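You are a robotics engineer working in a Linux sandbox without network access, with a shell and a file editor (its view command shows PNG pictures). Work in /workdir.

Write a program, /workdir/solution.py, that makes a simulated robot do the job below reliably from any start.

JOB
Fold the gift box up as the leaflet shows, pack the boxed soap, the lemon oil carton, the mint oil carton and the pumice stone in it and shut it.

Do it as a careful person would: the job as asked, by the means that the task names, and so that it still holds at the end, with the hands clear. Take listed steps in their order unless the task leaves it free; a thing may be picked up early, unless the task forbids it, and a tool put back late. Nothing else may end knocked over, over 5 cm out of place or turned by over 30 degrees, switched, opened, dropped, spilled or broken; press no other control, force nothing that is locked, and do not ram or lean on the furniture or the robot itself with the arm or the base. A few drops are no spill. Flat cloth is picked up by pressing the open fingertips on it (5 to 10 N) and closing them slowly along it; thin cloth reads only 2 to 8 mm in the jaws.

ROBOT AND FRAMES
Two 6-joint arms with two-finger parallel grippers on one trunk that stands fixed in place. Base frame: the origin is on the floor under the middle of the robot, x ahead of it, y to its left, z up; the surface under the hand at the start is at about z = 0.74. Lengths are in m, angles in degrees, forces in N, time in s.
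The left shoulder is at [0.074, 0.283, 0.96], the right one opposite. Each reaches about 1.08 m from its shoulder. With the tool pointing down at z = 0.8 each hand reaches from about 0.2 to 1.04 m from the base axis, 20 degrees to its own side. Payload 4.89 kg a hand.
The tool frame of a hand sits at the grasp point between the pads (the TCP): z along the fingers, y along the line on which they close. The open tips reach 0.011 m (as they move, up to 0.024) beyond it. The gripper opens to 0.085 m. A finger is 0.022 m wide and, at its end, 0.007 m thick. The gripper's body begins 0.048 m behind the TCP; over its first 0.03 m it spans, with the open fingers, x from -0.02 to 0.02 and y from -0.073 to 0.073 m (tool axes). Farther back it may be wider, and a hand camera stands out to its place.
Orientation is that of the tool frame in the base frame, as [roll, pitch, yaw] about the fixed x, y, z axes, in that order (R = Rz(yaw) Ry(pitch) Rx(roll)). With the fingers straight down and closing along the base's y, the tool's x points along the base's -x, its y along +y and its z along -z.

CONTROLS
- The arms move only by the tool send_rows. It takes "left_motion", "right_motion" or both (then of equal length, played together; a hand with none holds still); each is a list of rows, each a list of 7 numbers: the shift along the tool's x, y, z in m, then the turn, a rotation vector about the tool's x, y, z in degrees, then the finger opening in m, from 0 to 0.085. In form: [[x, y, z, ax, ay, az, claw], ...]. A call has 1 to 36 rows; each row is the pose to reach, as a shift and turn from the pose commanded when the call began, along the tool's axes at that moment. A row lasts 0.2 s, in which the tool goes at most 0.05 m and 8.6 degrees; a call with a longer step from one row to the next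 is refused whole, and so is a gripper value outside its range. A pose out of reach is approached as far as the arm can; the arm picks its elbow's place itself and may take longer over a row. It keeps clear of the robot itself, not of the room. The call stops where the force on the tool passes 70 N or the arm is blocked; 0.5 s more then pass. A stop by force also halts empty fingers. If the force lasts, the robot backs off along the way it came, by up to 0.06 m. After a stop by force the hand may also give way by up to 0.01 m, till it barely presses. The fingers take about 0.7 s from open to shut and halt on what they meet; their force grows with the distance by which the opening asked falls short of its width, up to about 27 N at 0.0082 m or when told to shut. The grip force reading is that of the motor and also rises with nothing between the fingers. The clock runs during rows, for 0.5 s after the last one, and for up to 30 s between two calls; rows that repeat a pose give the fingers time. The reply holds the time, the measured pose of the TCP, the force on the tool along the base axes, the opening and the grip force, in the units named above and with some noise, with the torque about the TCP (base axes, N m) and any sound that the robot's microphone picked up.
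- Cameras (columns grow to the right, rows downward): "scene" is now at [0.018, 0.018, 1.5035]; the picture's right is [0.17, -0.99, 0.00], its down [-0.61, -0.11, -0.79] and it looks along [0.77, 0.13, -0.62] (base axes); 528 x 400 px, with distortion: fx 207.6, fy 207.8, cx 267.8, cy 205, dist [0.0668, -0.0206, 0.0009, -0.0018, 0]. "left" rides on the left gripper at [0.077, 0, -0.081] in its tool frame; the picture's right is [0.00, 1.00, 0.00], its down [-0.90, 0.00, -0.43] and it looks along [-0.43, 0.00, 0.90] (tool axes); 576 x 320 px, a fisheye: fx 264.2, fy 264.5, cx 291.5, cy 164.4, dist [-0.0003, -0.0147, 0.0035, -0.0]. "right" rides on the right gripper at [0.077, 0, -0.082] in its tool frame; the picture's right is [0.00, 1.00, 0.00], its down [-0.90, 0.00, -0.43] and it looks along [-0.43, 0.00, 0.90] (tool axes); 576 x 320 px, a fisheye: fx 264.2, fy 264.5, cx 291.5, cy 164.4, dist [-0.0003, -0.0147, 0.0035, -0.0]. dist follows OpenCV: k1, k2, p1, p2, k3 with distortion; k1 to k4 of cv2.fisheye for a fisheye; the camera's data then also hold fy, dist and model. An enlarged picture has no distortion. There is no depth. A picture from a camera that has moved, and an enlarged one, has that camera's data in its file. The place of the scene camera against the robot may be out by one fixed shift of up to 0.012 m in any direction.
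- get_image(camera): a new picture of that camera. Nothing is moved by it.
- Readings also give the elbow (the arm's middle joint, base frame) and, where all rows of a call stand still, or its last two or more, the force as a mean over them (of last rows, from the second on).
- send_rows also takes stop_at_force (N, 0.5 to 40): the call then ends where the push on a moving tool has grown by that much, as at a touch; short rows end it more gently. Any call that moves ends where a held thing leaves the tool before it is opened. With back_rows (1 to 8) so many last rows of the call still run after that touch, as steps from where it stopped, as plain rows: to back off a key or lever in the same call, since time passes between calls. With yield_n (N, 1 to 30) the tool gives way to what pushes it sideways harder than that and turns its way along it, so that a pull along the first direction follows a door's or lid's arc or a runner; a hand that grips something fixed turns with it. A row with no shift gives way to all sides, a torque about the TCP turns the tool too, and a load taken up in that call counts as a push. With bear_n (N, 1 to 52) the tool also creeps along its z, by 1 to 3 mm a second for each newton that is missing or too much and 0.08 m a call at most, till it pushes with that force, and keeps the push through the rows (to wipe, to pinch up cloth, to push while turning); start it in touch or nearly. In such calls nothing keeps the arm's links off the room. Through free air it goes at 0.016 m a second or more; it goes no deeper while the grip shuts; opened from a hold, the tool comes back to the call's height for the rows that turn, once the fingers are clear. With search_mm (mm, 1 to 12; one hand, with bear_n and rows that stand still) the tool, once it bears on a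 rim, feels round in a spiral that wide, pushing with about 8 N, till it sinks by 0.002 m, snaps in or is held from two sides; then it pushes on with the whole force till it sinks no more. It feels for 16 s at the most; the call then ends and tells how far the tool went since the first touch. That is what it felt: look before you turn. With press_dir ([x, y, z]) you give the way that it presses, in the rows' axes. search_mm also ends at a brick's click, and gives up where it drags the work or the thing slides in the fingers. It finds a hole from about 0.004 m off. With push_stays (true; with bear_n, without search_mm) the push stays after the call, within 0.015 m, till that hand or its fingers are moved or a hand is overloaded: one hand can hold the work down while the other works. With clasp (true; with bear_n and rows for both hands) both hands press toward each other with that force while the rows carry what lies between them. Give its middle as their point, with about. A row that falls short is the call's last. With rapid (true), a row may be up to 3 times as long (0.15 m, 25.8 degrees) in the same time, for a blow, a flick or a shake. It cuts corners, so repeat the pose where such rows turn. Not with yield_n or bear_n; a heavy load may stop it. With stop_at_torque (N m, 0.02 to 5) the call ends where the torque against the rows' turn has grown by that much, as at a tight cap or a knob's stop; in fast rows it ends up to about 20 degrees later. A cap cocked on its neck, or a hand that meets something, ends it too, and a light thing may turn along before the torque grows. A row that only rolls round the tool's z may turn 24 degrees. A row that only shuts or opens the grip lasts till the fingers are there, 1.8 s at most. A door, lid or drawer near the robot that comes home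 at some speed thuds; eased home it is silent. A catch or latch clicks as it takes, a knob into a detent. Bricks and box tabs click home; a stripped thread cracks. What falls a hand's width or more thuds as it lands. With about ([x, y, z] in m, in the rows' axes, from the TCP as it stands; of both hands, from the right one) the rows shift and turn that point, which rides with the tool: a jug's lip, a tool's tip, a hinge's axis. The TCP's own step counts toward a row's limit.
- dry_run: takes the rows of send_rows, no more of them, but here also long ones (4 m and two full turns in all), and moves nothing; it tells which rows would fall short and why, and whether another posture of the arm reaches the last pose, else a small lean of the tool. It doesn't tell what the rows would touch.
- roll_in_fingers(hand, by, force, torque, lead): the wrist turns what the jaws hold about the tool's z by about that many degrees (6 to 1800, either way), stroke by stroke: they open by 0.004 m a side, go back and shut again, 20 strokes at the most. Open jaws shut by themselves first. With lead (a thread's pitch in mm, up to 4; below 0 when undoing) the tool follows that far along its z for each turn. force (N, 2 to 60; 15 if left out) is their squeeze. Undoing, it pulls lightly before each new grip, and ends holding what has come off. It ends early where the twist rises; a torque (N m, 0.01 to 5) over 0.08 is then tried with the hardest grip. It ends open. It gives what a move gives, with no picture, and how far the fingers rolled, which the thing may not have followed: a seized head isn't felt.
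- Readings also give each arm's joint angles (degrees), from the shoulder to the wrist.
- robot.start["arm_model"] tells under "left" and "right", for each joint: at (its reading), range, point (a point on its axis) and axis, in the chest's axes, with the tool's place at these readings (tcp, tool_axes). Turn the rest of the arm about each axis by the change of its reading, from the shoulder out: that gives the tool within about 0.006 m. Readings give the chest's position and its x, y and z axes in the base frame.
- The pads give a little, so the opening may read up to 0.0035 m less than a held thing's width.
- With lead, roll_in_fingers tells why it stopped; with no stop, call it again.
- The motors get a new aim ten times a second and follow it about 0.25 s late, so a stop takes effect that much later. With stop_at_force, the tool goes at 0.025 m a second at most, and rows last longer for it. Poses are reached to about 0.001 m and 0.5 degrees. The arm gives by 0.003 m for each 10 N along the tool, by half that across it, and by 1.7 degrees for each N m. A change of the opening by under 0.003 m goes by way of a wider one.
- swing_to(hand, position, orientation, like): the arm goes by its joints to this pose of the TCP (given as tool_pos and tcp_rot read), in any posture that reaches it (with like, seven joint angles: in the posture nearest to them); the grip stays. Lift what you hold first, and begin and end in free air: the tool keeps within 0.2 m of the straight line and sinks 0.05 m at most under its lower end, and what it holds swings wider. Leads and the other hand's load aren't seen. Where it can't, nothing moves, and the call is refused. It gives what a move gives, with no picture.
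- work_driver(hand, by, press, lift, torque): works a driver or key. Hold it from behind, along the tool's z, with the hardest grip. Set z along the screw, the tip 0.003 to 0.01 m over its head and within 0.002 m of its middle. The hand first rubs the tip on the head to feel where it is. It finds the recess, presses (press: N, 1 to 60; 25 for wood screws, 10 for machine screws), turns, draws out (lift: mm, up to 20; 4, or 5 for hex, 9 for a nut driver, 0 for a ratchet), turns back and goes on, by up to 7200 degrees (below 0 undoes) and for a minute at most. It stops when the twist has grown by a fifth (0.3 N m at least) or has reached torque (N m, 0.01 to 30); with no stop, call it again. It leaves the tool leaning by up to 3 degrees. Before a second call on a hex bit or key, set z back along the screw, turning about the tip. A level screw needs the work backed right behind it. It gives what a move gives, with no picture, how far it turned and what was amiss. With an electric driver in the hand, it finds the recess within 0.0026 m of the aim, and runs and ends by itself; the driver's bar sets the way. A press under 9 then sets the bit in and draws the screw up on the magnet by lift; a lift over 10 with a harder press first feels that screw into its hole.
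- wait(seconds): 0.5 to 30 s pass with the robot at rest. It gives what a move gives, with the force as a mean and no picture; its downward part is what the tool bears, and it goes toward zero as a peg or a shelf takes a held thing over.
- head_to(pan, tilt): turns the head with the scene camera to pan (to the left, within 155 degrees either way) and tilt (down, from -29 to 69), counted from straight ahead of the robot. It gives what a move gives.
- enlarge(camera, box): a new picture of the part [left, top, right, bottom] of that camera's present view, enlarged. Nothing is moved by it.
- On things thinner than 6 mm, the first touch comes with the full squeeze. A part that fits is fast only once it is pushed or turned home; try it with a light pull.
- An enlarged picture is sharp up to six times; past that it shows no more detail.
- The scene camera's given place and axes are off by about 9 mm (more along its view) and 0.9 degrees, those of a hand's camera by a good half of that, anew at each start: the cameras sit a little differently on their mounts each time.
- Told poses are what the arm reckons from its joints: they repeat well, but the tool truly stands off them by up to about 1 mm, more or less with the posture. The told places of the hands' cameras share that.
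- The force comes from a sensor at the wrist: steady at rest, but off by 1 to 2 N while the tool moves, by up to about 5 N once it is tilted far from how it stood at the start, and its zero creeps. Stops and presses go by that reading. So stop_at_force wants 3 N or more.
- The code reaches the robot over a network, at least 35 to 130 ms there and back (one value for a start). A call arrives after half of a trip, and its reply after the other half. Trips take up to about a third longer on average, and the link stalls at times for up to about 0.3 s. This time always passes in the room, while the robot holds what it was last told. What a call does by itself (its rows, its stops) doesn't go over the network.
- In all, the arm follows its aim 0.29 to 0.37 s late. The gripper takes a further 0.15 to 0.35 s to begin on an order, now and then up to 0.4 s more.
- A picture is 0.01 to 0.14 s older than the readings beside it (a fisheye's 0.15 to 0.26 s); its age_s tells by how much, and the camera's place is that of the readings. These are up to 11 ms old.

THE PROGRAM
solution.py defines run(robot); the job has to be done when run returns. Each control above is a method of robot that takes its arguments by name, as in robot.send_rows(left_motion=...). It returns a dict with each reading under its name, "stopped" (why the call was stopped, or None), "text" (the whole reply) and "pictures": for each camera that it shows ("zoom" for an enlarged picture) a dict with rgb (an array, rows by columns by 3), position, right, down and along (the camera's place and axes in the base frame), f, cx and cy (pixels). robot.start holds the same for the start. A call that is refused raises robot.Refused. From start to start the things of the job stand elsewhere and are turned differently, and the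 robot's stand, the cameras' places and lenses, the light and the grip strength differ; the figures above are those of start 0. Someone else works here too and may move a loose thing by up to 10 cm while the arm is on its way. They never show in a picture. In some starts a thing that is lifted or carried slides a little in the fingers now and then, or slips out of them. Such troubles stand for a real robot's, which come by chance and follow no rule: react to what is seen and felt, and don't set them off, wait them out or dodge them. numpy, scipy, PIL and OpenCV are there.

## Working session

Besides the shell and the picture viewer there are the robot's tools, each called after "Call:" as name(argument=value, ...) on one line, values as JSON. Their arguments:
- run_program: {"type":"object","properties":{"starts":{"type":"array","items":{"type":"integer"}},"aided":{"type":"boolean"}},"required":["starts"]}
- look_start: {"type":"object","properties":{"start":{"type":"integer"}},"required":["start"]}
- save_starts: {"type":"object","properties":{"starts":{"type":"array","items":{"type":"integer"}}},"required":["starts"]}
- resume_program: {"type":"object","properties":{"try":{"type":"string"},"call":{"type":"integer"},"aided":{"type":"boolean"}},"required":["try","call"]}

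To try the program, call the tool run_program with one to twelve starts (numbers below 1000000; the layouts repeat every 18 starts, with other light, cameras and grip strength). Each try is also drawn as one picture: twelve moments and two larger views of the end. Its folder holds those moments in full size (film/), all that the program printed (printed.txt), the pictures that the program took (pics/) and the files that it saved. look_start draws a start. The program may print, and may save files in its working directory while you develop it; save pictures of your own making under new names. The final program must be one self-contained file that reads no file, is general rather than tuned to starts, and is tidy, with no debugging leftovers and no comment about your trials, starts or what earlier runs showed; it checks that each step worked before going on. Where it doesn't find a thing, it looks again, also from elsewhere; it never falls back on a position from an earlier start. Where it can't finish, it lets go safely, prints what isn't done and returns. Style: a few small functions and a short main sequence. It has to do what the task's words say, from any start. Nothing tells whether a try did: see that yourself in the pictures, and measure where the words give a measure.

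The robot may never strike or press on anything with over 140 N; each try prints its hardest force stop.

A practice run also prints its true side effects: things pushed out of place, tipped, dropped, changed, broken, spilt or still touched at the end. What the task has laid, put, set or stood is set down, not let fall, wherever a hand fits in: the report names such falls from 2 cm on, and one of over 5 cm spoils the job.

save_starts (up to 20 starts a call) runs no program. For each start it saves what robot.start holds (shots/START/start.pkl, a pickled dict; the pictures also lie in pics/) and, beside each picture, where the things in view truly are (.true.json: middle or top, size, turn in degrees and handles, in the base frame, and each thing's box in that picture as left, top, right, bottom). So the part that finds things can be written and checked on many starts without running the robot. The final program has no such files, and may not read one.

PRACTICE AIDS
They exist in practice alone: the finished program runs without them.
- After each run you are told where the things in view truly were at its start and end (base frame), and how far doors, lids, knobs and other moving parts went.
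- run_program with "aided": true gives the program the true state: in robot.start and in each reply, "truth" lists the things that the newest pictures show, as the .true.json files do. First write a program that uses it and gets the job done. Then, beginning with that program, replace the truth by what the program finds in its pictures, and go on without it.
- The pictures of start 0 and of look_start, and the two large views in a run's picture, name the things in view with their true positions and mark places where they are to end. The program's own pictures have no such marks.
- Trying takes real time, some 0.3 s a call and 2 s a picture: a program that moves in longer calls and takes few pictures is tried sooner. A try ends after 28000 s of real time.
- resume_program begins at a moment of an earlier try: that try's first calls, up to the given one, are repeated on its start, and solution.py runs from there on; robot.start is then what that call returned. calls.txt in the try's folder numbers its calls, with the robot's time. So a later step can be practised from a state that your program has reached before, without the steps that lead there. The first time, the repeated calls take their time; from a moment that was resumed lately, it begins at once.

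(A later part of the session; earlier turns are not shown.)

View /workdir/dev/strip.png

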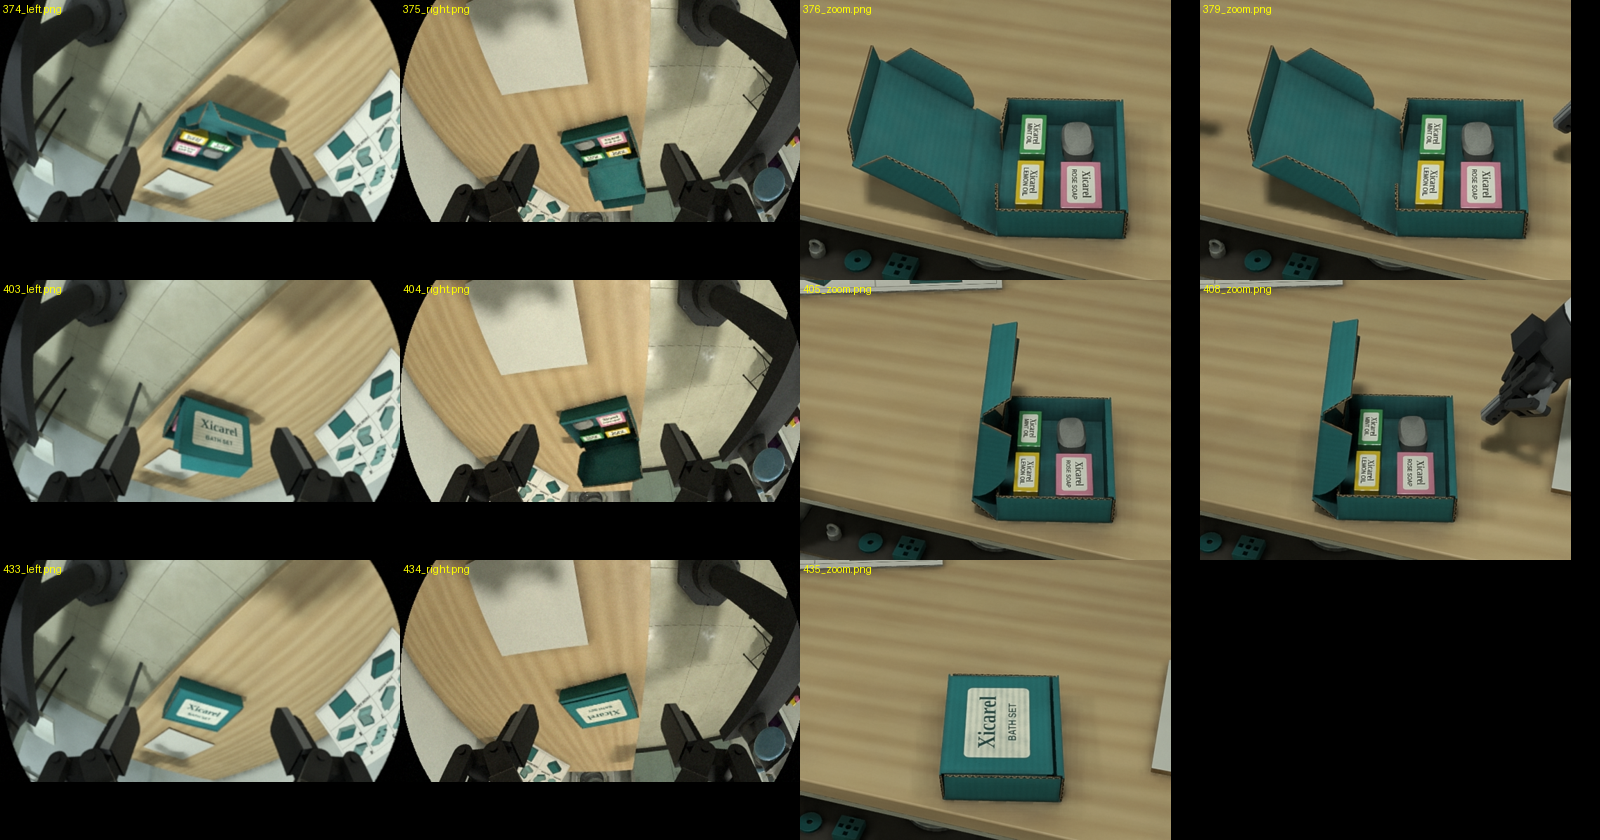

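Call:
run_program(starts=[66,71,74,77,78,79,83,92,95,96,97,101])

```text
start 66: the program ran to its end; ended at 961 s after 355 calls; force stops 0; side effects: none; picture: runs/067_start66/film.png
truly, at the start (base frame, m): gift box middle [0.81, 0.151, 0.741], turned 16.0 degrees; boxed soap middle [0.781, -0.254, 0.762], turned 107.0 degrees; gift box inside top [0.809, 0.153, 0.743], turned 16.0 degrees; lemon oil carton middle [0.893, -0.228, 0.764], turned -173.0 degrees; mint oil carton middle [0.871, -0.135, 0.764], turned -162.0 degrees; pumice stone middle [0.756, -0.147, 0.76], turned -177.0 degrees; gift box left back ear middle [0.676, 0.209, 0.741], turned to 0.0 degrees (shut 90.0, open 0.0); gift box left side middle [0.701, 0.12, 0.741], turned to 0.0 degrees (shut 90.0, open 0.0); gift box left lid wing middle [0.66, 0.3, 0.741], turned to 0.0 degrees (shut 90.0, open 0.0); goods board middle [0.828, -0.192, 0.744], turned 103.0 degrees; gift box left front ear middle [0.727, 0.028, 0.741], turned to -0.0 degrees (shut 90.0, open 0.0); gift box back wall middle [0.784, 0.241, 0.741], turned to -0.0 degrees (shut 90.0, open 0.0); gift box lid middle [0.76, 0.325, 0.741], turned to 0.0 degrees (shut 90.0, open 0.0); gift box front wall middle [0.835, 0.061, 0.741], turned to -0.0 degrees (shut 90.0, open 0.0); gift box wall top middle [0.842, 0.037, 0.741], turned to -0.0 degrees (shut 90.0, open 0.0); gift box lid flap middle [0.737, 0.406, 0.741], turned to 0.0 degrees (shut 90.0, open 0.0)
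truly, at the end (base frame, m): gift box middle [0.705, 0.209, 0.741], turned 14.0 degrees; goods board middle [0.828, -0.192, 0.744], turned 103.0 degrees; gift box wall top middle [0.722, 0.142, 0.785], turned to 84.8 degrees (shut 90.0, open 0.0); gift box left front ear middle [0.659, 0.127, 0.763], turned to 89.5 degrees (shut 90.0, open 0.0); gift box front wall middle [0.722, 0.139, 0.763], turned to 89.3 degrees (shut 90.0, open 0.0); gift box inner wall middle [0.721, 0.146, 0.764], turned to 94.2 degrees (shut 90.0, open 0.0); gift box lid flap middle [0.72, 0.15, 0.767], turned to 87.1 degrees (shut 90.0, open 0.0); gift box back wall middle [0.688, 0.279, 0.763], turned to 87.7 degrees (shut 90.0, open 0.0); gift box left lid wing middle [0.619, 0.191, 0.768], turned to 87.4 degrees (shut 90.0, open 0.0); gift box left side middle [0.616, 0.187, 0.763], turned to 89.5 degrees (shut 90.0, open 0.0); gift box lid middle [0.703, 0.215, 0.784], turned to 92.4 degrees (shut 90.0, open 0.0); gift box right lid wing middle [0.789, 0.234, 0.768], turned to 87.3 degrees (shut 90.0, open 0.0); gift box right side middle [0.794, 0.231, 0.763], turned to 89.1 degrees (shut 90.0, open 0.0)
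truly, parts that move: gift box left back ear turns from 90 (shut) to 0 (open) degrees: 0 at the start, -28.3 to 146 on the way, 89.4 at the end; gift box left side turns from 90 (shut) to 0 (open) degrees: 0 at the start, 0 to 146.7 on the way, 89.5 at the end; gift box left lid wing turns from 90 (shut) to 0 (open) degrees: 0 at the start, 0 to 147.1 on the way, 87.4 at the end; gift box left front ear turns from 90 (shut) to 0 (open) degrees: -0 at the start, -28.4 to 150.5 on the way, 89.5 at the end; gift box back wall turns from 90 (shut) to 0 (open) degrees: -0 at the start, -0.3 to 90.6 on the way, 87.7 at the end; gift box lid turns from 90 (shut) to 0 (open) degrees: 0 at the start, -0.9 to 92.4 on the way, 92.4 at the end; gift box front wall turns from 90 (shut) to 0 (open) degrees: -0 at the start, -0 to 90.6 on the way, 89.3 at the end; gift box wall top turns from 90 (shut) to 0 (open) degrees: -0 at the start, -0 to 98.3 on the way, 84.8 at the end
The box is folded, packed and shut.

start 71: the program ran to its end; ended at 979 s after 369 calls; force stops 0; side effects: none; picture: runs/067_start71/film.png
truly, at the start (base frame, m): gift box middle [0.741, 0.317, 0.741], turned 26.0 degrees; boxed soap middle [0.869, -0.082, 0.762], turned -106.0 degrees; gift box inside top [0.74, 0.318, 0.743], turned 26.0 degrees; lemon oil carton middle [0.76, -0.043, 0.764], turned -26.0 degrees; mint oil carton middle [0.728, -0.132, 0.764], turned -15.0 degrees; pumice stone middle [0.831, -0.185, 0.76], turned -30.0 degrees; goods board middle [0.795, -0.109, 0.744], turned -110.0 degrees; gift box left side middle [0.639, 0.267, 0.741], turned to 0.0 degrees (shut 90.0, open 0.0); gift box left back ear middle [0.599, 0.351, 0.741], turned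 to 0.0 degrees (shut 90.0, open 0.0); gift box left front ear middle [0.681, 0.181, 0.741], turned to -0.0 degrees (shut 90.0, open 0.0); gift box left lid wing middle [0.568, 0.437, 0.741], turned to 0.0 degrees (shut 90.0, open 0.0); gift box back wall middle [0.7, 0.4, 0.741], turned to -0.0 degrees (shut 90.0, open 0.0); gift box front wall middle [0.782, 0.233, 0.741], turned to -0.0 degrees (shut 90.0, open 0.0); gift box wall top middle [0.793, 0.21, 0.741], turned to -0.0 degrees (shut 90.0, open 0.0); gift box inner wall middle [0.803, 0.188, 0.741], turned to 0.0 degrees (shut 90.0, open 0.0); gift box lid middle [0.662, 0.48, 0.741], turned to -0.0 degrees (shut 90.0, open 0.0)
truly, at the end (base frame, m): gift box middle [0.703, 0.238, 0.741], turned 15.0 degrees; goods board middle [0.795, -0.109, 0.744], turned -110.0 degrees; gift box wall top middle [0.721, 0.172, 0.785], turned to 85.3 degrees (shut 90.0, open 0.0); gift box left front ear middle [0.659, 0.155, 0.763], turned to 89.5 degrees (shut 90.0, open 0.0); gift box front wall middle [0.722, 0.168, 0.763], turned to 89.3 degrees (shut 90.0, open 0.0); gift box inner wall middle [0.72, 0.175, 0.764], turned to 93.7 degrees (shut 90.0, open 0.0); gift box lid flap middle [0.719, 0.18, 0.767], turned to 86.4 degrees (shut 90.0, open 0.0); gift box back wall middle [0.684, 0.308, 0.763], turned to 87.0 degrees (shut 90.0, open 0.0); gift box left lid wing middle [0.617, 0.219, 0.768], turned to 87.4 degrees (shut 90.0, open 0.0); gift box left side middle [0.615, 0.214, 0.763], turned to 89.6 degrees (shut 90.0, open 0.0); gift box lid middle [0.701, 0.245, 0.784], turned to 93.0 degrees (shut 90.0, open 0.0); gift box right lid wing middle [0.787, 0.265, 0.768], turned to 87.3 degrees (shut 90.0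, open 0.0); gift box right side middle [0.792, 0.262, 0.763], turned to 89.1 degrees (shut 90.0, open 0.0)
truly, parts that move: gift box left side turns from 90 (shut) to 0 (open) degrees: 0 at the start, 0 to 145.9 on the way, 89.6 at the end; gift box left back ear turns from 90 (shut) to 0 (open) degrees: 0 at the start, -27.6 to 145.5 on the way, 89.3 at the end; gift box left front ear turns from 90 (shut) to 0 (open) degrees: -0 at the start, -27.7 to 146.7 on the way, 89.5 at the end; gift box left lid wing turns from 90 (shut) to 0 (open) degrees: 0 at the start, -0.5 to 146.6 on the way, 87.4 at the end; gift box back wall turns from 90 (shut) to 0 (open) degrees: -0 at the start, -0.1 to 90.6 on the way, 87 at the end; gift box front wall turns from 90 (shut) to 0 (open) degrees: -0 at the start, -0 to 91.3 on the way, 89.3 at the end; gift box wall top turns from 90 (shut) to 0 (open) degrees: -0 at the start, -0 to 97.8 on the way, 85.3 at the end; gift box inner wall turns from 90 (shut) to 0 (open) degrees: 0 at the start, 0 to 110.2 on the way, 93.7 at the end
pack the boxed soap: the fingers met something beside the boxed soap
The box is folded, packed and shut.

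start 74: the program ran to its end; ended at 952 s after 361 calls; force stops 0; side effects: none; picture: runs/067_start74/film.png
truly, at the start (base frame, m): gift box middle [0.789, 0.129, 0.741], turned 40.0 degrees; boxed soap middle [0.781, -0.24, 0.762], turned 92.0 degrees; gift box inside top [0.788, 0.13, 0.743], turned 40.0 degrees; lemon oil carton middle [0.896, -0.244, 0.764], turned 172.0 degrees; mint oil carton middle [0.899, -0.149, 0.764], turned -177.0 degrees; pumice stone middle [0.785, -0.13, 0.76], turned 168.0 degrees; gift box lid middle [0.673, 0.268, 0.741], turned to -0.0 degrees (shut 90.0, open 0.0); gift box back wall middle [0.729, 0.2, 0.741], turned to -0.0 degrees (shut 90.0, open 0.0); gift box left lid wing middle [0.592, 0.204, 0.741], turned to 0.0 degrees (shut 90.0, open 0.0); gift box lid flap middle [0.619, 0.332, 0.741], turned to 0.0 degrees (shut 90.0, open 0.0); gift box right lid wing middle [0.75, 0.336, 0.741], turned to 0.0 degrees (shut 90.0, open 0.0); gift box left back ear middle [0.643, 0.127, 0.741], turned to 0.0 degrees (shut 90.0, open 0.0); gift box right back ear middle [0.816, 0.272, 0.741], turned to 0.0 degrees (shut 90.0, open 0.0); goods board middle [0.843, -0.192, 0.744], turned 88.0 degrees; gift box left side middle [0.702, 0.056, 0.741], turned to 0.0 degrees (shut 90.0, open 0.0); gift box right side middle [0.876, 0.201, 0.741], turned to 0.0 degrees (shut 90.0, open 0.0)
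truly, at the end (base frame, m): gift box middle [0.707, 0.183, 0.741], turned 29.0 degrees; goods board middle [0.843, -0.192, 0.744], turned 88.0 degrees; gift box wall top middle [0.74, 0.123, 0.785], turned to 85.1 degrees (shut 90.0, open 0.0); gift box back wall middle [0.672, 0.247, 0.763], turned to 87.1 degrees (shut 90.0, open 0.0); gift box left back ear middle [0.615, 0.21, 0.763], turned to 89.3 degrees (shut 90.0, open 0.0); gift box front wall middle [0.742, 0.12, 0.763], turned to 89.3 degrees (shut 90.0, open 0.0); gift box inner wall middle [0.739, 0.126, 0.764], turned to 94.0 degrees (shut 90.0, open 0.0); gift box lid flap middle [0.736, 0.13, 0.767], turned to 86.5 degrees (shut 90.0, open 0.0); gift box left side middle [0.627, 0.139, 0.763], turned to 89.3 degrees (shut 90.0, open 0.0); gift box left lid wing middle [0.628, 0.144, 0.768], turned to 87.4 degrees (shut 90.0, open 0.0); gift box lid middle [0.704, 0.189, 0.784], turned to 92.9 degrees (shut 90.0, open 0.0); gift box right lid wing middle [0.782, 0.229, 0.768], turned to 87.3 degrees (shut 90.0, open 0.0); gift box right side middle [0.788, 0.227, 0.763], turned to 89.1 degrees (shut 90.0, open 0.0)
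truly, parts that move: gift box lid turns from 90 (shut) to 0 (open) degrees: -0 at the start, -0.5 to 92.9 on the way, 92.9 at the end; gift box back wall turns from 90 (shut) to 0 (open) degrees: -0 at the start, -0 to 90.6 on the way, 87.1 at the end; gift box left lid wing turns from 90 (shut) to 0 (open) degrees: 0 at the start, -0.2 to 146 on the way, 87.4 at the end; gift box lid flap turns from 90 (shut) to 0 (open) degrees: 0 at the start, 0 to 99.3 on the way, 86.5 at the end; gift box right lid wing turns from 90 (shut) to 0 (open) degrees: 0 at the start, 0 to 147.2 on the way, 87.3 at the end; gift box left back ear turns from 90 (shut) to 0 (open) degrees: 0 at the start, -28 to 144.6 on the way, 89.3 at the end; gift box right back ear turns from 90 (shut) to 0 (open) degrees: 0 at the start, -28.5 to 146.1 on the way, 89.3 at the end; gift box left side turns from 90 (shut) to 0 (open) degrees: 0 at the start, 0 to 146.3 on the way, 89.3 at the end
The box is folded, packed and shut.

start 77: the program ran to its end; ended at 940 s after 358 calls; force stops 0; side effects: none; picture: runs/067_start77/film.png
truly, at the start (base frame, m): gift box middle [0.738, 0.227, 0.741], turned -24.0 degrees; boxed soap middle [0.799, -0.144, 0.762], turned 70.0 degrees; gift box inside top [0.739, 0.229, 0.743], turned -24.0 degrees; lemon oil carton middle [0.903, -0.191, 0.764], turned 150.0 degrees; mint oil carton middle [0.943, -0.105, 0.764], turned 161.0 degrees; pumice stone middle [0.844, -0.044, 0.76], turned 146.0 degrees; gift box left back ear middle [0.672, 0.357, 0.741], turned to 0.0 degrees (shut 90.0, open 0.0); gift box left lid wing middle [0.718, 0.437, 0.741], turned to 0.0 degrees (shut 90.0, open 0.0); gift box left side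 middle [0.635, 0.273, 0.741], turned to 0.0 degrees (shut 90.0, open 0.0); gift box back wall middle [0.776, 0.313, 0.741], turned to -0.0 degrees (shut 90.0, open 0.0); gift box lid middle [0.812, 0.393, 0.741], turned to 0.0 degrees (shut 90.0, open 0.0); gift box lid flap middle [0.845, 0.47, 0.741], turned to 0.0 degrees (shut 90.0, open 0.0); goods board middle [0.874, -0.123, 0.744], turned 66.0 degrees; gift box left front ear middle [0.597, 0.186, 0.741], turned to -0.0 degrees (shut 90.0, open 0.0); gift box right lid wing middle [0.907, 0.354, 0.741], turned to 0.0 degrees (shut 90.0, open 0.0); gift box right back ear middle [0.879, 0.266, 0.741], turned to 0.0 degrees (shut 90.0, open 0.0)
truly, at the end (base frame, m): gift box middle [0.707, 0.189, 0.741], turned 30.0 degrees; goods board middle [0.874, -0.123, 0.744], turned 66.0 degrees; gift box wall top middle [0.741, 0.129, 0.785], turned to 86.7 degrees (shut 90.0, open 0.0); gift box back wall middle [0.671, 0.252, 0.763], turned to 88.8 degrees (shut 90.0, open 0.0); gift box left back ear middle [0.615, 0.215, 0.763], turned to 89.4 degrees (shut 90.0, open 0.0); gift box front wall middle [0.742, 0.126, 0.763], turned to 89.3 degrees (shut 90.0, open 0.0); gift box lid flap middle [0.737, 0.136, 0.768], turned to 88.7 degrees (shut 90.0, open 0.0); gift box inner wall middle [0.739, 0.133, 0.764], turned to 92.3 degrees (shut 90.0, open 0.0); gift box left lid wing middle [0.629, 0.148, 0.769], turned to 87.4 degrees (shut 90.0, open 0.0); gift box left side middle [0.627, 0.144, 0.763], turned to 89.3 degrees (shut 90.0, open 0.0); gift box lid middle [0.704, 0.194, 0.785], turned to 91.1 degrees (shut 90.0, open 0.0); gift box right lid wing middle [0.782, 0.235, 0.769], turned to 87.3 degrees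 (shut 90.0, open 0.0); gift box right side middle [0.787, 0.234, 0.763], turned to 89.0 degrees (shut 90.0, open 0.0)
truly, parts that move: gift box left back ear turns from 90 (shut) to 0 (open) degrees: 0 at the start, -33.7 to 143.8 on the way, 89.4 at the end; gift box left lid wing turns from 90 (shut) to 0 (open) degrees: 0 at the start, -0.1 to 146.2 on the way, 87.4 at the end; gift box left side turns from 90 (shut) to 0 (open) degrees: 0 at the start, 0 to 147.7 on the way, 89.3 at the end; gift box back wall turns from 90 (shut) to 0 (open) degrees: -0 at the start, -0.3 to 90.6 on the way, 88.8 at the end; gift box lid turns from 90 (shut) to 0 (open) degrees: 0 at the start, -2 to 91.1 on the way, 91.1 at the end; gift box lid flap turns from 90 (shut) to 0 (open) degrees: 0 at the start, -1.3 to 109 on the way, 88.7 at the end; gift box left front ear turns from 90 (shut) to 0 (open) degrees: -0 at the start, -33.8 to 147.6 on the way, 89.5 at the end; gift box right lid wing turns from 90 (shut) to 0 (open) degrees: 0 at the start, 0 to 147.2 on the way, 87.3 at the end
The box is folded, packed and shut.

start 78: the program ran to its end; ended at 947 s after 355 calls; force stops 0; side effects: none; picture: runs/067_start78/film.png
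truly, at the start (base frame, m): gift box middle [0.815, 0.318, 0.741], turned 44.0 degrees; boxed soap middle [0.855, -0.241, 0.762], turned 112.0 degrees; gift box inside top [0.814, 0.319, 0.743], turned 44.0 degrees; lemon oil carton middle [0.964, -0.205, 0.764], turned -168.0 degrees; mint oil carton middle [0.934, -0.115, 0.764], turned -157.0 degrees; pumice stone middle [0.82, -0.137, 0.76], turned -172.0 degrees; gift box left back ear middle [0.669, 0.306, 0.741], turned to 0.0 degrees (shut 90.0, open 0.0); gift box left side middle [0.734, 0.239, 0.741], turned to 0.0 degrees (shut 90.0, open 0.0); gift box left lid wing middle [0.612, 0.378, 0.741], turned to 0.0 degrees (shut 90.0, open 0.0); gift box back wall middle [0.75, 0.385, 0.741], turned to -0.0 degrees (shut 90.0, open 0.0); gift box left front ear middle [0.801, 0.171, 0.741], turned to -0.0 degrees (shut 90.0, open 0.0); gift box lid middle [0.688, 0.448, 0.741], turned to -0.0 degrees (shut 90.0, open 0.0); gift box front wall middle [0.88, 0.252, 0.741], turned to -0.0 degrees (shut 90.0, open 0.0); gift box wall top middle [0.897, 0.234, 0.741], turned to -0.0 degrees (shut 90.0, open 0.0); gift box lid flap middle [0.63, 0.508, 0.741], turned to -0.0 degrees (shut 90.0, open 0.0); gift box right back ear middle [0.831, 0.463, 0.741], turned to 0.0 degrees (shut 90.0, open 0.0)
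truly, at the end (base frame, m): gift box middle [0.709, 0.184, 0.741], turned 29.0 degrees; gift box wall top middle [0.742, 0.125, 0.785], turned to 84.1 degrees (shut 90.0, open 0.0); gift box back wall middle [0.673, 0.248, 0.763], turned to 87.0 degrees (shut 90.0, open 0.0); gift box left back ear middle [0.616, 0.211, 0.763], turned to 89.3 degrees (shut 90.0, open 0.0); goods board middle [0.896, -0.175, 0.744], turned 108.0 degrees; gift box front wall middle [0.744, 0.122, 0.763], turned to 89.3 degrees (shut 90.0, open 0.0); gift box lid flap middle [0.738, 0.132, 0.768], turned to 86.6 degrees (shut 90.0, open 0.0); gift box inner wall middle [0.74, 0.128, 0.764], turned to 94.9 degrees (shut 90.0, open 0.0); gift box left side middle [0.629, 0.139, 0.763], turned to 89.6 degrees (shut 90.0, open 0.0); gift box left lid wing middle [0.63, 0.145, 0.769], turned to 87.4 degrees (shut 90.0, open 0.0); gift box lid middle [0.705, 0.191, 0.785], turned to 92.7 degrees (shut 90.0, open 0.0); gift box right lid wing middle [0.783, 0.231, 0.769], turned to 87.3 degrees (shut 90.0, open 0.0); gift box right side middle [0.789, 0.229, 0.763], turned to 89.0 degrees (shut 90.0, open 0.0)
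truly, parts that move: gift box left back ear turns from 90 (shut) to 0 (open) degrees: 0 at the start, -27.9 to 144.4 on the way, 89.3 at the end; gift box left side turns from 90 (shut) to 0 (open) degrees: 0 at the start, 0 to 146.6 on the way, 89.6 at the end; gift box left lid wing turns from 90 (shut) to 0 (open) degrees: 0 at the start, 0 to 146.1 on the way, 87.4 at the end; gift box back wall turns from 90 (shut) to 0 (open) degrees: -0 at the start, -0.1 to 90.6 on the way, 87 at the end; gift box left front ear turns from 90 (shut) to 0 (open) degrees: -0 at the start, -27.9 to 147.4 on the way, 89.5 at the end; gift box lid turns from 90 (shut) to 0 (open) degrees: -0 at the start, -3.3 to 92.8 on the way, 92.7 at the end; gift box front wall turns from 90 (shut) to 0 (open) degrees: -0 at the start, -0 to 90.9 on the way, 89.3 at the end; gift box wall top turns from 90 (shut) to 0 (open) degrees: -0 at the start, -0 to 97.5 on the way, 84.1 at the end
The box is folded, packed and shut.

start 79: the program ran to its end; ended at 1004 s after 385 calls; force stops 0; side effects: none; picture: runs/067_start79/film.png
truly, at the start (base frame, m): gift box middle [0.78, 0.178, 0.741], turned -94.0 degrees; boxed soap middle [0.907, -0.15, 0.762], turned -122.0 degrees; gift box inside top [0.782, 0.178, 0.743], turned -94.0 degrees; lemon oil carton middle [0.814, -0.082, 0.764], turned -42.0 degrees; mint oil carton middle [0.758, -0.158, 0.764], turned -31.0 degrees; pumice stone middle [0.842, -0.238, 0.76], turned -46.0 degrees; gift box inner wall middle [0.638, 0.187, 0.741], turned to 0.0 degrees (shut 90.0, open 0.0); gift box wall top middle [0.663, 0.186, 0.741], turned to -0.0 degrees (shut 90.0, open 0.0); gift box front wall middle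 [0.687, 0.184, 0.741], turned to -0.0 degrees (shut 90.0, open 0.0); gift box left front ear middle [0.693, 0.297, 0.741], turned to -0.0 degrees (shut 90.0, open 0.0); goods board middle [0.829, -0.154, 0.744], turned -126.0 degrees; gift box right front ear middle [0.678, 0.071, 0.741], turned to -0.0 degrees (shut 90.0, open 0.0); gift box left side middle [0.788, 0.291, 0.741], turned to 0.0 degrees (shut 90.0, open 0.0); gift box right side middle [0.773, 0.065, 0.741], turned to 0.0 degrees (shut 90.0, open 0.0)
truly, at the end (base frame, m): gift box middle [0.745, 0.115, 0.741], turned 30.0 degrees; goods board middle [0.829, -0.154, 0.744], turned -126.0 degrees; gift box back wall middle [0.709, 0.179, 0.763], turned to 87.0 degrees (shut 90.0, open 0.0); gift box wall top middle [0.779, 0.056, 0.785], turned to 85.4 degrees (shut 90.0, open 0.0); gift box left back ear middle [0.652, 0.142, 0.763], turned to 89.3 degrees (shut 90.0, open 0.0); gift box left side middle [0.665, 0.07, 0.763], turned to 89.1 degrees (shut 90.0, open 0.0); gift box left lid wing middle [0.666, 0.076, 0.769], turned to 87.3 degrees (shut 90.0, open 0.0); gift box front wall middle [0.78, 0.053, 0.763], turned to 89.3 degrees (shut 90.0, open 0.0); gift box lid flap middle [0.775, 0.063, 0.768], turned to 86.8 degrees (shut 90.0, open 0.0); gift box inner wall middle [0.777, 0.059, 0.764], turned to 93.6 degrees (shut 90.0, open 0.0); gift box lid middle [0.741, 0.122, 0.785], turned to 92.5 degrees (shut 90.0, open 0.0); gift box right lid wing middle [0.819, 0.163, 0.769], turned to 87.5 degrees (shut 90.0, open 0.0); gift box right side middle [0.824, 0.161, 0.763], turned to 90.0 degrees (shut 90.0, open 0.0)
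truly, parts that move: gift box inner wall turns from 90 (shut) to 0 (open) degrees: 0 at the start, 0 to 109.9 on the way, 93.6 at the end; gift box wall top turns from 90 (shut) to 0 (open) degrees: -0 at the start, -0 to 97.9 on the way, 85.4 at the end; gift box front wall turns from 90 (shut) to 0 (open) degrees: -0 at the start, -0 to 90.8 on the way, 89.3 at the end; gift box left front ear turns from 90 (shut) to 0 (open) degrees: -0 at the start, -28.3 to 147.1 on the way, 89.5 at the end; gift box right front ear turns from 90 (shut) to 0 (open) degrees: -0 at the start, -27.9 to 145.2 on the way, 89.5 at the end; gift box left side turns from 90 (shut) to 0 (open) degrees: 0 at the start, 0 to 146.6 on the way, 89.1 at the end; gift box right side turns from 90 (shut) to 0 (open) degrees: 0 at the start, 0 to 146.5 on the way, 90 at the end; gift box back wall turns from 90 (shut) to 0 (open) degrees: -0 at the start, -0 to 90.6 on the way, 87 at the end
The box is folded, packed and shut.

start 83: the program ran to its end; ended at 933 s after 362 calls; force stops 0; side effects: none; picture: runs/067_start83/film.png
truly, at the start (base frame, m): gift box middle [0.743, 0.225, 0.741], turned -105.0 degrees; boxed soap middle [0.766, -0.197, 0.762], turned 109.0 degrees; gift box inside top [0.744, 0.225, 0.743], turned -105.0 degrees; lemon oil carton middle [0.877, -0.167, 0.764], turned -171.0 degrees; mint oil carton middle [0.852, -0.075, 0.764], turned -160.0 degrees; pumice stone middle [0.737, -0.091, 0.76], turned -175.0 degrees; gift box inner wall middle [0.605, 0.263, 0.741], turned to -0.0 degrees (shut 90.0, open 0.0); gift box wall top middle [0.629, 0.257, 0.741], turned to -0.0 degrees (shut 90.0, open 0.0); gift box right front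 ear middle [0.621, 0.142, 0.741], turned to -0.0 degrees (shut 90.0, open 0.0); gift box front wall middle [0.653, 0.25, 0.741], turned to -0.0 degrees (shut 90.0, open 0.0); gift box right side middle [0.712, 0.116, 0.741], turned to 0.0 degrees (shut 90.0, open 0.0); gift box left front ear middle [0.681, 0.359, 0.741], turned to -0.0 degrees (shut 90.0, open 0.0); goods board middle [0.811, -0.133, 0.744], turned 105.0 degrees; gift box left side middle [0.773, 0.334, 0.741], turned to 0.0 degrees (shut 90.0, open 0.0); gift box right back ear middle [0.802, 0.092, 0.741], turned to 0.0 degrees (shut 90.0, open 0.0); gift box back wall middle [0.832, 0.2, 0.741], turned to -0.0 degrees (shut 90.0, open 0.0)
truly, at the end (base frame, m): gift box middle [0.705, 0.232, 0.741], turned 13.0 degrees; goods board middle [0.811, -0.133, 0.744], turned 105.0 degrees; gift box wall top middle [0.721, 0.166, 0.785], turned to 85.0 degrees (shut 90.0, open 0.0); gift box left front ear middle [0.658, 0.151, 0.763], turned to 89.5 degrees (shut 90.0, open 0.0); gift box front wall middle [0.721, 0.162, 0.763], turned to 89.3 degrees (shut 90.0, open 0.0); gift box lid flap middle [0.719, 0.174, 0.768], turned to 86.7 degrees (shut 90.0, open 0.0); gift box inner wall middle [0.72, 0.169, 0.764], turned to 94.0 degrees (shut 90.0, open 0.0); gift box back wall middle [0.689, 0.303, 0.763], turned to 87.0 degrees (shut 90.0, open 0.0); gift box left lid wing middle [0.619, 0.217, 0.769], turned to 87.5 degrees (shut 90.0, open 0.0); gift box left side middle [0.616, 0.212, 0.763], turned to 89.7 degrees (shut 90.0, open 0.0); gift box lid middle [0.703, 0.239, 0.785], turned to 92.6 degrees (shut 90.0, open 0.0); gift box right lid wing middle [0.79, 0.257, 0.769], turned to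 87.5 degrees (shut 90.0, open 0.0); gift box right side middle [0.794, 0.253, 0.763], turned to 89.9 degrees (shut 90.0, open 0.0)
truly, parts that move: gift box inner wall turns from 90 (shut) to 0 (open) degrees: -0 at the start, -0 to 110.4 on the way, 94 at the end; gift box wall top turns from 90 (shut) to 0 (open) degrees: -0 at the start, -0 to 98.1 on the way, 85 at the end; gift box right front ear turns from 90 (shut) to 0 (open) degrees: -0 at the start, -47.8 to 146.1 on the way, 89.5 at the end; gift box front wall turns from 90 (shut) to 0 (open) degrees: -0 at the start, -0 to 90.8 on the way, 89.3 at the end; gift box right side turns from 90 (shut) to 0 (open) degrees: 0 at the start, 0 to 151.6 on the way, 89.9 at the end; gift box left front ear turns from 90 (shut) to 0 (open) degrees: -0 at the start, -52.9 to 147.2 on the way, 89.5 at the end; gift box left side turns from 90 (shut) to 0 (open) degrees: 0 at the start, 0 to 153.1 on the way, 89.7 at the end; gift box right back ear turns from 90 (shut) to 0 (open) degrees: 0 at the start, -47.8 to 146.2 on the way, 89.3 at the end
pack the boxed soap: the fingers met something beside the boxed soap
pack the boxed soap: the fingers met something beside the boxed soap
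The box is folded, packed and shut.

start 92: the program ran to its end; ended at 935 s after 356 calls; force stops 0; side effects: none; picture: runs/067_start92/film.png
truly, at the start (base frame, m): gift box middle [0.789, 0.129, 0.741], turned 40.0 degrees; boxed soap middle [0.781, -0.24, 0.762], turned 92.0 degrees; gift box inside top [0.788, 0.13, 0.743], turned 40.0 degrees; lemon oil carton middle [0.896, -0.244, 0.764], turned 172.0 degrees; mint oil carton middle [0.899, -0.149, 0.764], turned -177.0 degrees; pumice stone middle [0.785, -0.13, 0.76], turned 168.0 degrees; gift box lid middle [0.673, 0.268, 0.741], turned to -0.0 degrees (shut 90.0, open 0.0); gift box left lid wing middle [0.592, 0.204, 0.741], turned to 0.0 degrees (shut 90.0, open 0.0); gift box lid flap middle [0.619, 0.332, 0.741], turned to 0.0 degrees (shut 90.0, open 0.0); gift box back wall middle [0.729, 0.2, 0.741], turned to -0.0 degrees (shut 90.0, open 0.0); gift box left back ear middle [0.643, 0.127, 0.741], turned to 0.0 degrees (shut 90.0, open 0.0); gift box right lid wing middle [0.75, 0.336, 0.741], turned to 0.0 degrees (shut 90.0, open 0.0); gift box right back ear middle [0.816, 0.272, 0.741], turned to 0.0 degrees (shut 90.0, open 0.0); gift box left side middle [0.702, 0.056, 0.741], turned to 0.0 degrees (shut 90.0, open 0.0); gift box right side middle [0.876, 0.201, 0.741], turned to 0.0 degrees (shut 90.0, open 0.0); goods board middle [0.843, -0.192, 0.744], turned 88.0 degrees
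truly, at the end (base frame, m): gift box middle [0.706, 0.182, 0.741], turned 28.0 degrees; goods board middle [0.843, -0.192, 0.744], turned 88.0 degrees; gift box wall top middle [0.738, 0.122, 0.785], turned to 85.4 degrees (shut 90.0, open 0.0); gift box back wall middle [0.672, 0.246, 0.763], turned to 87.0 degrees (shut 90.0, open 0.0); gift box left back ear middle [0.614, 0.211, 0.763], turned to 89.3 degrees (shut 90.0, open 0.0); gift box front wall middle [0.74, 0.119, 0.763], turned to 89.3 degrees (shut 90.0, open 0.0); gift box lid flap middle [0.735, 0.129, 0.768], turned to 86.7 degrees (shut 90.0, open 0.0); gift box inner wall middle [0.737, 0.125, 0.764], turned to 93.6 degrees (shut 90.0, open 0.0); gift box left side middle [0.625, 0.139, 0.763], turned to 89.5 degrees (shut 90.0, open 0.0); gift box left lid wing middle [0.627, 0.144, 0.769], turned to 87.4 degrees (shut 90.0, open 0.0); gift box lid middle [0.703, 0.188, 0.785], turned to 92.6 degrees (shut 90.0, open 0.0); gift box right lid wing middle [0.781, 0.227, 0.769], turned to 87.3 degrees (shut 90.0, open 0.0); gift box right side middle [0.787, 0.225, 0.763], turned to 89.2 degrees (shut 90.0, open 0.0)
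truly, parts that move: gift box lid turns from 90 (shut) to 0 (open) degrees: -0 at the start, -1 to 92.6 on the way, 92.6 at the end; gift box left lid wing turns from 90 (shut) to 0 (open) degrees: 0 at the start, -0.2 to 146 on the way, 87.4 at the end; gift box lid flap turns from 90 (shut) to 0 (open) degrees: 0 at the start, -1.5 to 96.6 on the way, 86.7 at the end; gift box back wall turns from 90 (shut) to 0 (open) degrees: -0 at the start, -0.2 to 90.6 on the way, 87 at the end; gift box left back ear turns from 90 (shut) to 0 (open) degrees: 0 at the start, -27.9 to 149.2 on the way, 89.3 at the end; gift box right lid wing turns from 90 (shut) to 0 (open) degrees: 0 at the start, 0 to 147.2 on the way, 87.3 at the end; gift box right back ear turns from 90 (shut) to 0 (open) degrees: 0 at the start, -27.9 to 146 on the way, 89.3 at the end; gift box left side turns from 90 (shut) to 0 (open) degrees: 0 at the start, 0 to 146.6 on the way, 89.5 at the end
The box is folded, packed and shut.

start 95: the program ran to its end; ended at 935 s after 351 calls; force stops 0; side effects: none; picture: runs/067_start95/film.png
truly, at the start (base frame, m): gift box middle [0.738, 0.227, 0.741], turned -24.0 degrees; boxed soap middle [0.799, -0.144, 0.762], turned 70.0 degrees; gift box inside top [0.739, 0.229, 0.743], turned -24.0 degrees; lemon oil carton middle [0.903, -0.191, 0.764], turned 150.0 degrees; mint oil carton middle [0.943, -0.105, 0.764], turned 161.0 degrees; pumice stone middle [0.844, -0.044, 0.76], turned 146.0 degrees; gift box left side middle [0.635, 0.273, 0.741], turned to 0.0 degrees (shut 90.0, open 0.0); gift box left front ear middle [0.597, 0.186, 0.741], turned to -0.0 degrees (shut 90.0, open 0.0); gift box left back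 ear middle [0.672, 0.357, 0.741], turned to 0.0 degrees (shut 90.0, open 0.0); gift box left lid wing middle [0.718, 0.437, 0.741], turned to 0.0 degrees (shut 90.0, open 0.0); gift box front wall middle [0.701, 0.142, 0.741], turned to -0.0 degrees (shut 90.0, open 0.0); gift box back wall middle [0.776, 0.313, 0.741], turned to -0.0 degrees (shut 90.0, open 0.0); gift box wall top middle [0.691, 0.119, 0.741], turned to -0.0 degrees (shut 90.0, open 0.0); gift box inner wall middle [0.681, 0.097, 0.741], turned to 0.0 degrees (shut 90.0, open 0.0); gift box lid middle [0.812, 0.393, 0.741], turned to 0.0 degrees (shut 90.0, open 0.0); gift box right side middle [0.842, 0.182, 0.741], turned to 0.0 degrees (shut 90.0, open 0.0)
truly, at the end (base frame, m): gift box middle [0.701, 0.112, 0.741], turned 14.0 degrees; gift box wall top middle [0.718, 0.046, 0.785], turned to 85.2 degrees (shut 90.0, open 0.0); gift box left back ear middle [0.618, 0.162, 0.763], turned to 89.3 degrees (shut 90.0, open 0.0); gift box front wall middle [0.718, 0.043, 0.763], turned to 89.3 degrees (shut 90.0, open 0.0); gift box back wall middle [0.682, 0.183, 0.763], turned to 86.9 degrees (shut 90.0, open 0.0); gift box lid flap middle [0.716, 0.054, 0.771], turned to 87.4 degrees (shut 90.0, open 0.0); gift box inner wall middle [0.717, 0.05, 0.764], turned to 93.9 degrees (shut 90.0, open 0.0); goods board middle [0.874, -0.123, 0.744], turned 66.0 degrees; gift box left lid wing middle [0.615, 0.094, 0.77], turned to 87.4 degrees (shut 90.0, open 0.0); gift box left side middle [0.612, 0.09, 0.763], turned to 89.6 degrees (shut 90.0, open 0.0); gift box lid middle [0.699, 0.119, 0.786], turned to 91.7 degrees (shut 90.0, open 0.0); gift box right lid wing middle [0.785, 0.138, 0.77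], turned to 87.2 degrees (shut 90.0, open 0.0); gift box right side middle [0.79, 0.135, 0.763], turned to 88.9 degrees (shut 90.0, open 0.0)
truly, parts that move: gift box left side turns from 90 (shut) to 0 (open) degrees: 0 at the start, 0 to 146.6 on the way, 89.6 at the end; gift box left front ear turns from 90 (shut) to 0 (open) degrees: -0 at the start, -27.9 to 148.7 on the way, 89.5 at the end; gift box left back ear turns from 90 (shut) to 0 (open) degrees: 0 at the start, -27.9 to 145.7 on the way, 89.3 at the end; gift box left lid wing turns from 90 (shut) to 0 (open) degrees: 0 at the start, -0.1 to 146.2 on the way, 87.4 at the end; gift box front wall turns from 90 (shut) to 0 (open) degrees: -0 at the start, -0 to 90.9 on the way, 89.3 at the end; gift box back wall turns from 90 (shut) to 0 (open) degrees: -0 at the start, -0.3 to 90.6 on the way, 86.9 at the end; gift box wall top turns from 90 (shut) to 0 (open) degrees: -0 at the start, -0 to 98 on the way, 85.2 at the end; gift box inner wall turns from 90 (shut) to 0 (open) degrees: 0 at the start, 0 to 108.6 on the way, 93.9 at the end
The box is folded, packed and shut.

start 96: the program ran to its end; ended at 931 s after 359 calls; force stops 0; side effects: none; picture: runs/067_start96/film.png
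truly, at the start (base frame, m): gift box middle [0.815, 0.318, 0.741], turned 44.0 degrees; boxed soap middle [0.855, -0.241, 0.762], turned 112.0 degrees; gift box inside top [0.814, 0.319, 0.743], turned 44.0 degrees; lemon oil carton middle [0.964, -0.205, 0.764], turned -168.0 degrees; mint oil carton middle [0.934, -0.115, 0.764], turned -157.0 degrees; pumice stone middle [0.82, -0.137, 0.76], turned -172.0 degrees; gift box left back ear middle [0.669, 0.306, 0.741], turned to 0.0 degrees (shut 90.0, open 0.0); gift box left lid wing middle [0.612, 0.378, 0.741], turned to 0.0 degrees (shut 90.0, open 0.0); gift box left side middle [0.734, 0.239, 0.741], turned to 0.0 degrees (shut 90.0, open 0.0); gift box left front ear middle [0.801, 0.171, 0.741], turned to -0.0 degrees (shut 90.0, open 0.0); gift box back wall middle [0.75, 0.385, 0.741], turned to -0.0 degrees (shut 90.0, open 0.0); gift box lid middle [0.688, 0.448, 0.741], turned to -0.0 degrees (shut 90.0, open 0.0)
truly, at the end (base frame, m): gift box middle [0.706, 0.189, 0.741], turned 29.0 degrees; gift box wall top middle [0.74, 0.129, 0.785], turned to 85.4 degrees (shut 90.0, open 0.0); gift box back wall middle [0.671, 0.253, 0.763], turned to 87.0 degrees (shut 90.0, open 0.0); gift box left back ear middle [0.614, 0.216, 0.763], turned to 89.3 degrees (shut 90.0, open 0.0); goods board middle [0.896, -0.175, 0.744], turned 108.0 degrees; gift box front wall middle [0.741, 0.127, 0.763], turned to 89.3 degrees (shut 90.0, open 0.0); gift box inner wall middle [0.738, 0.133, 0.764], turned to 93.6 degrees (shut 90.0, open 0.0); gift box lid flap middle [0.736, 0.137, 0.767], turned to 86.4 degrees (shut 90.0, open 0.0); gift box left side middle [0.626, 0.144, 0.763], turned to 89.7 degrees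 (shut 90.0, open 0.0); gift box left lid wing middle [0.628, 0.15, 0.768], turned to 87.5 degrees (shut 90.0, open 0.0); gift box lid middle [0.703, 0.195, 0.784], turned to 93.0 degrees (shut 90.0, open 0.0); gift box right lid wing middle [0.781, 0.236, 0.768], turned to 87.3 degrees (shut 90.0, open 0.0); gift box right side middle [0.786, 0.234, 0.763], turned to 89.1 degrees (shut 90.0, open 0.0)
truly, parts that move: gift box left back ear turns from 90 (shut) to 0 (open) degrees: 0 at the start, -27.9 to 146.8 on the way, 89.3 at the end; gift box left lid wing turns from 90 (shut) to 0 (open) degrees: 0 at the start, -0.4 to 146.5 on the way, 87.5 at the end; gift box left side turns from 90 (shut) to 0 (open) degrees: 0 at the start, 0 to 146.5 on the way, 89.7 at the end; gift box left front ear turns from 90 (shut) to 0 (open) degrees: -0 at the start, -27.9 to 146.7 on the way, 89.5 at the end; gift box back wall turns from 90 (shut) to 0 (open) degrees: -0 at the start, -0 to 90.6 on the way, 87 at the end; gift box lid turns from 90 (shut) to 0 (open) degrees: -0 at the start, -0.9 to 93 on the way, 93 at the end; gift box lid flap turns from 90 (shut) to 0 (open) degrees: -0 at the start, -0 to 101.3 on the way, 86.4 at the end; gift box front wall turns from 90 (shut) to 0 (open) degrees: -0 at the start, -0 to 91.1 on the way, 89.3 at the end
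The box is folded, packed and shut.

start 97: the program ran to its end; ended at 1054 s after 407 calls; force stops 0; side effects: none; picture: runs/067_start97/film.png
truly, at the start (base frame, m): gift box middle [0.78, 0.178, 0.741], turned -94.0 degrees; boxed soap middle [0.907, -0.15, 0.762], turned -122.0 degrees; gift box inside top [0.782, 0.178, 0.743], turned -94.0 degrees; lemon oil carton middle [0.814, -0.082, 0.764], turned -42.0 degrees; mint oil carton middle [0.758, -0.158, 0.764], turned -31.0 degrees; pumice stone middle [0.842, -0.238, 0.76], turned -46.0 degrees; gift box inner wall middle [0.638, 0.187, 0.741], turned to 0.0 degrees (shut 90.0, open 0.0); gift box wall top middle [0.663, 0.186, 0.741], turned to -0.0 degrees (shut 90.0, open 0.0); gift box front wall middle [0.687, 0.184, 0.741], turned to -0.0 degrees (shut 90.0, open 0.0); gift box left front ear middle [0.693, 0.297, 0.741], turned to -0.0 degrees (shut 90.0, open 0.0); gift box right front ear middle [0.678, 0.071, 0.741], turned to -0.0 degrees (shut 90.0, open 0.0); goods board middle [0.829, -0.154, 0.744], turned -126.0 degrees; gift box left side middle [0.788, 0.291, 0.741], turned to 0.0 degrees (shut 90.0, open 0.0); gift box right side middle [0.773, 0.065, 0.741], turned to 0.0 degrees (shut 90.0, open 0.0); gift box back wall middle [0.874, 0.172, 0.741], turned to -0.0 degrees (shut 90.0, open 0.0)
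truly, at the end (base frame, m): gift box middle [0.751, 0.113, 0.741], turned 30.0 degrees; boxed soap middle [0.728, 0.076, 0.756], turned -150.0 degrees; gift box inside top [0.75, 0.114, 0.743], turned 30.0 degrees; lemon oil carton middle [0.698, 0.123, 0.758], turned -150.0 degrees; mint oil carton middle [0.767, 0.166, 0.758], turned -150.0 degrees; pumice stone middle [0.798, 0.12, 0.754], turned -151.0 degrees; gift box lid flap middle [0.724, 0.16, 0.915], turned to 43.4 degrees (shut 90.0, open 0.0); gift box lid middle [0.709, 0.185, 0.84], turned to 50.7 degrees (shut 90.0, open 0.0); goods board middle [0.829, -0.154, 0.744], turned -126.0 degrees; gift box left lid wing middle [0.641, 0.127, 0.84], turned to 86.3 degrees (shut 90.0, open 0.0); gift box right lid wing middle [0.794, 0.215, 0.84], turned to 86.0 degrees (shut 90.0, open 0.0); gift box back wall middle [0.708, 0.186, 0.759], turned to 52.0 degrees (shut 90.0, open 0.0); gift box wall top middle [0.785, 0.053, 0.785], turned to 83.8 degrees (shut 90.0, open 0.0); gift box left side middle [0.672, 0.067, 0.763], turned to 89.4 degrees (shut 90.0, open 0.0); gift box left back ear middle [0.658, 0.139, 0.763], turned to 86.4 degrees (shut 90.0, open 0.0); gift box front wall middle [0.787, 0.051, 0.763], turned to 89.3 degrees (shut 90.0, open 0.0)
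truly, parts that move: gift box inner wall turns from 90 (shut) to 0 (open) degrees: 0 at the start, 0 to 110.4 on the way, 95.2 at the end; gift box wall top turns from 90 (shut) to 0 (open) degrees: -0 at the start, -0 to 97.6 on the way, 83.8 at the end; gift box front wall turns from 90 (shut) to 0 (open) degrees: -0 at the start, -0 to 91.4 on the way, 89.3 at the end; gift box left front ear turns from 90 (shut) to 0 (open) degrees: -0 at the start, -28.4 to 147.9 on the way, 89.5 at the end; gift box right front ear turns from 90 (shut) to 0 (open) degrees: -0 at the start, -25.8 to 145 on the way, 89.5 at the end; gift box left side turns from 90 (shut) to 0 (open) degrees: 0 at the start, 0 to 146.7 on the way, 89.4 at the end; gift box right side turns from 90 (shut) to 0 (open) degrees: 0 at the start, 0 to 145.3 on the way, 89.6 at the end; gift box back wall turns from 90 (shut) to 0 (open) degrees: -0 at the start, -0.2 to 90.6 on the way, 52 at the end
Stopped: the box is not to be made out.  Not done: shut the box, press the lid home

start 101: the program ran to its end; ended at 937 s after 366 calls; force stops 0; side effects: none; picture: runs/067_start101/film.png
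truly, at the start (base frame, m): gift box middle [0.743, 0.225, 0.741], turned -105.0 degrees; boxed soap middle [0.766, -0.197, 0.762], turned 109.0 degrees; gift box inside top [0.744, 0.225, 0.743], turned -105.0 degrees; lemon oil carton middle [0.877, -0.167, 0.764], turned -171.0 degrees; mint oil carton middle [0.852, -0.075, 0.764], turned -160.0 degrees; pumice stone middle [0.737, -0.091, 0.76], turned -175.0 degrees; gift box right front ear middle [0.621, 0.142, 0.741], turned to -0.0 degrees (shut 90.0, open 0.0); gift box inner wall middle [0.605, 0.263, 0.741], turned to -0.0 degrees (shut 90.0, open 0.0); gift box wall top middle [0.629, 0.257, 0.741], turned to -0.0 degrees (shut 90.0, open 0.0); gift box front wall middle [0.653, 0.25, 0.741], turned to -0.0 degrees (shut 90.0, open 0.0); goods board middle [0.811, -0.133, 0.744], turned 105.0 degrees; gift box right side middle [0.712, 0.116, 0.741], turned to 0.0 degrees (shut 90.0, open 0.0); gift box left front ear middle [0.681, 0.359, 0.741], turned to -0.0 degrees (shut 90.0, open 0.0); gift box right back ear middle [0.802, 0.092, 0.741], turned to 0.0 degrees (shut 90.0, open 0.0); gift box left side middle [0.773, 0.334, 0.741], turned to 0.0 degrees (shut 90.0, open 0.0); gift box back wall middle [0.832, 0.2, 0.741], turned to -0.0 degrees (shut 90.0, open 0.0)
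truly, at the end (base frame, m): gift box middle [0.705, 0.254, 0.741], turned 13.0 degrees; goods board middle [0.811, -0.133, 0.744], turned 105.0 degrees; gift box wall top middle [0.72, 0.187, 0.785], turned to 83.5 degrees (shut 90.0, open 0.0); gift box left front ear middle [0.657, 0.173, 0.763], turned to 89.5 degrees (shut 90.0, open 0.0); gift box front wall middle [0.721, 0.184, 0.763], turned to 89.3 degrees (shut 90.0, open 0.0); gift box inner wall middle [0.719, 0.191, 0.764], turned to 95.5 degrees (shut 90.0, open 0.0); gift box lid flap middle [0.718, 0.195, 0.767], turned to 86.4 degrees (shut 90.0, open 0.0); gift box back wall middle [0.689, 0.325, 0.763], turned to 87.0 degrees (shut 90.0, open 0.0); gift box left lid wing middle [0.618, 0.238, 0.768], turned to 87.5 degrees (shut 90.0, open 0.0); gift box left side middle [0.616, 0.233, 0.763], turned to 89.8 degrees (shut 90.0, open 0.0); gift box lid middle [0.703, 0.261, 0.784], turned to 93.0 degrees (shut 90.0, open 0.0); gift box right lid wing middle [0.789, 0.278, 0.768], turned to 87.4 degrees (shut 90.0, open 0.0); gift box right side middle [0.794, 0.274, 0.763], turned to 89.5 degrees (shut 90.0, open 0.0)
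truly, parts that move: gift box right front ear turns from 90 (shut) to 0 (open) degrees: -0 at the start, -28.4 to 142.8 on the way, 89.5 at the end; gift box inner wall turns from 90 (shut) to 0 (open) degrees: -0 at the start, -0 to 108 on the way, 95.5 at the end; gift box wall top turns from 90 (shut) to 0 (open) degrees: -0 at the start, -0 to 97.7 on the way, 83.5 at the end; gift box front wall turns from 90 (shut) to 0 (open) degrees: -0 at the start, -0 to 91.1 on the way, 89.3 at the end; gift box right side turns from 90 (shut) to 0 (open) degrees: 0 at the start, 0 to 146.7 on the way, 89.5 at the end; gift box left front ear turns from 90 (shut) to 0 (open) degrees: -0 at the start, -27.9 to 146.2 on the way, 89.5 at the end; gift box right back ear turns from 90 (shut) to 0 (open) degrees: 0 at the start, -28.4 to 146.7 on the way, 89.3 at the end; gift box left side turns from 90 (shut) to 0 (open) degrees: 0 at the start, 0 to 146.6 on the way, 89.8 at the end
The box is folded, packed and shut.
```

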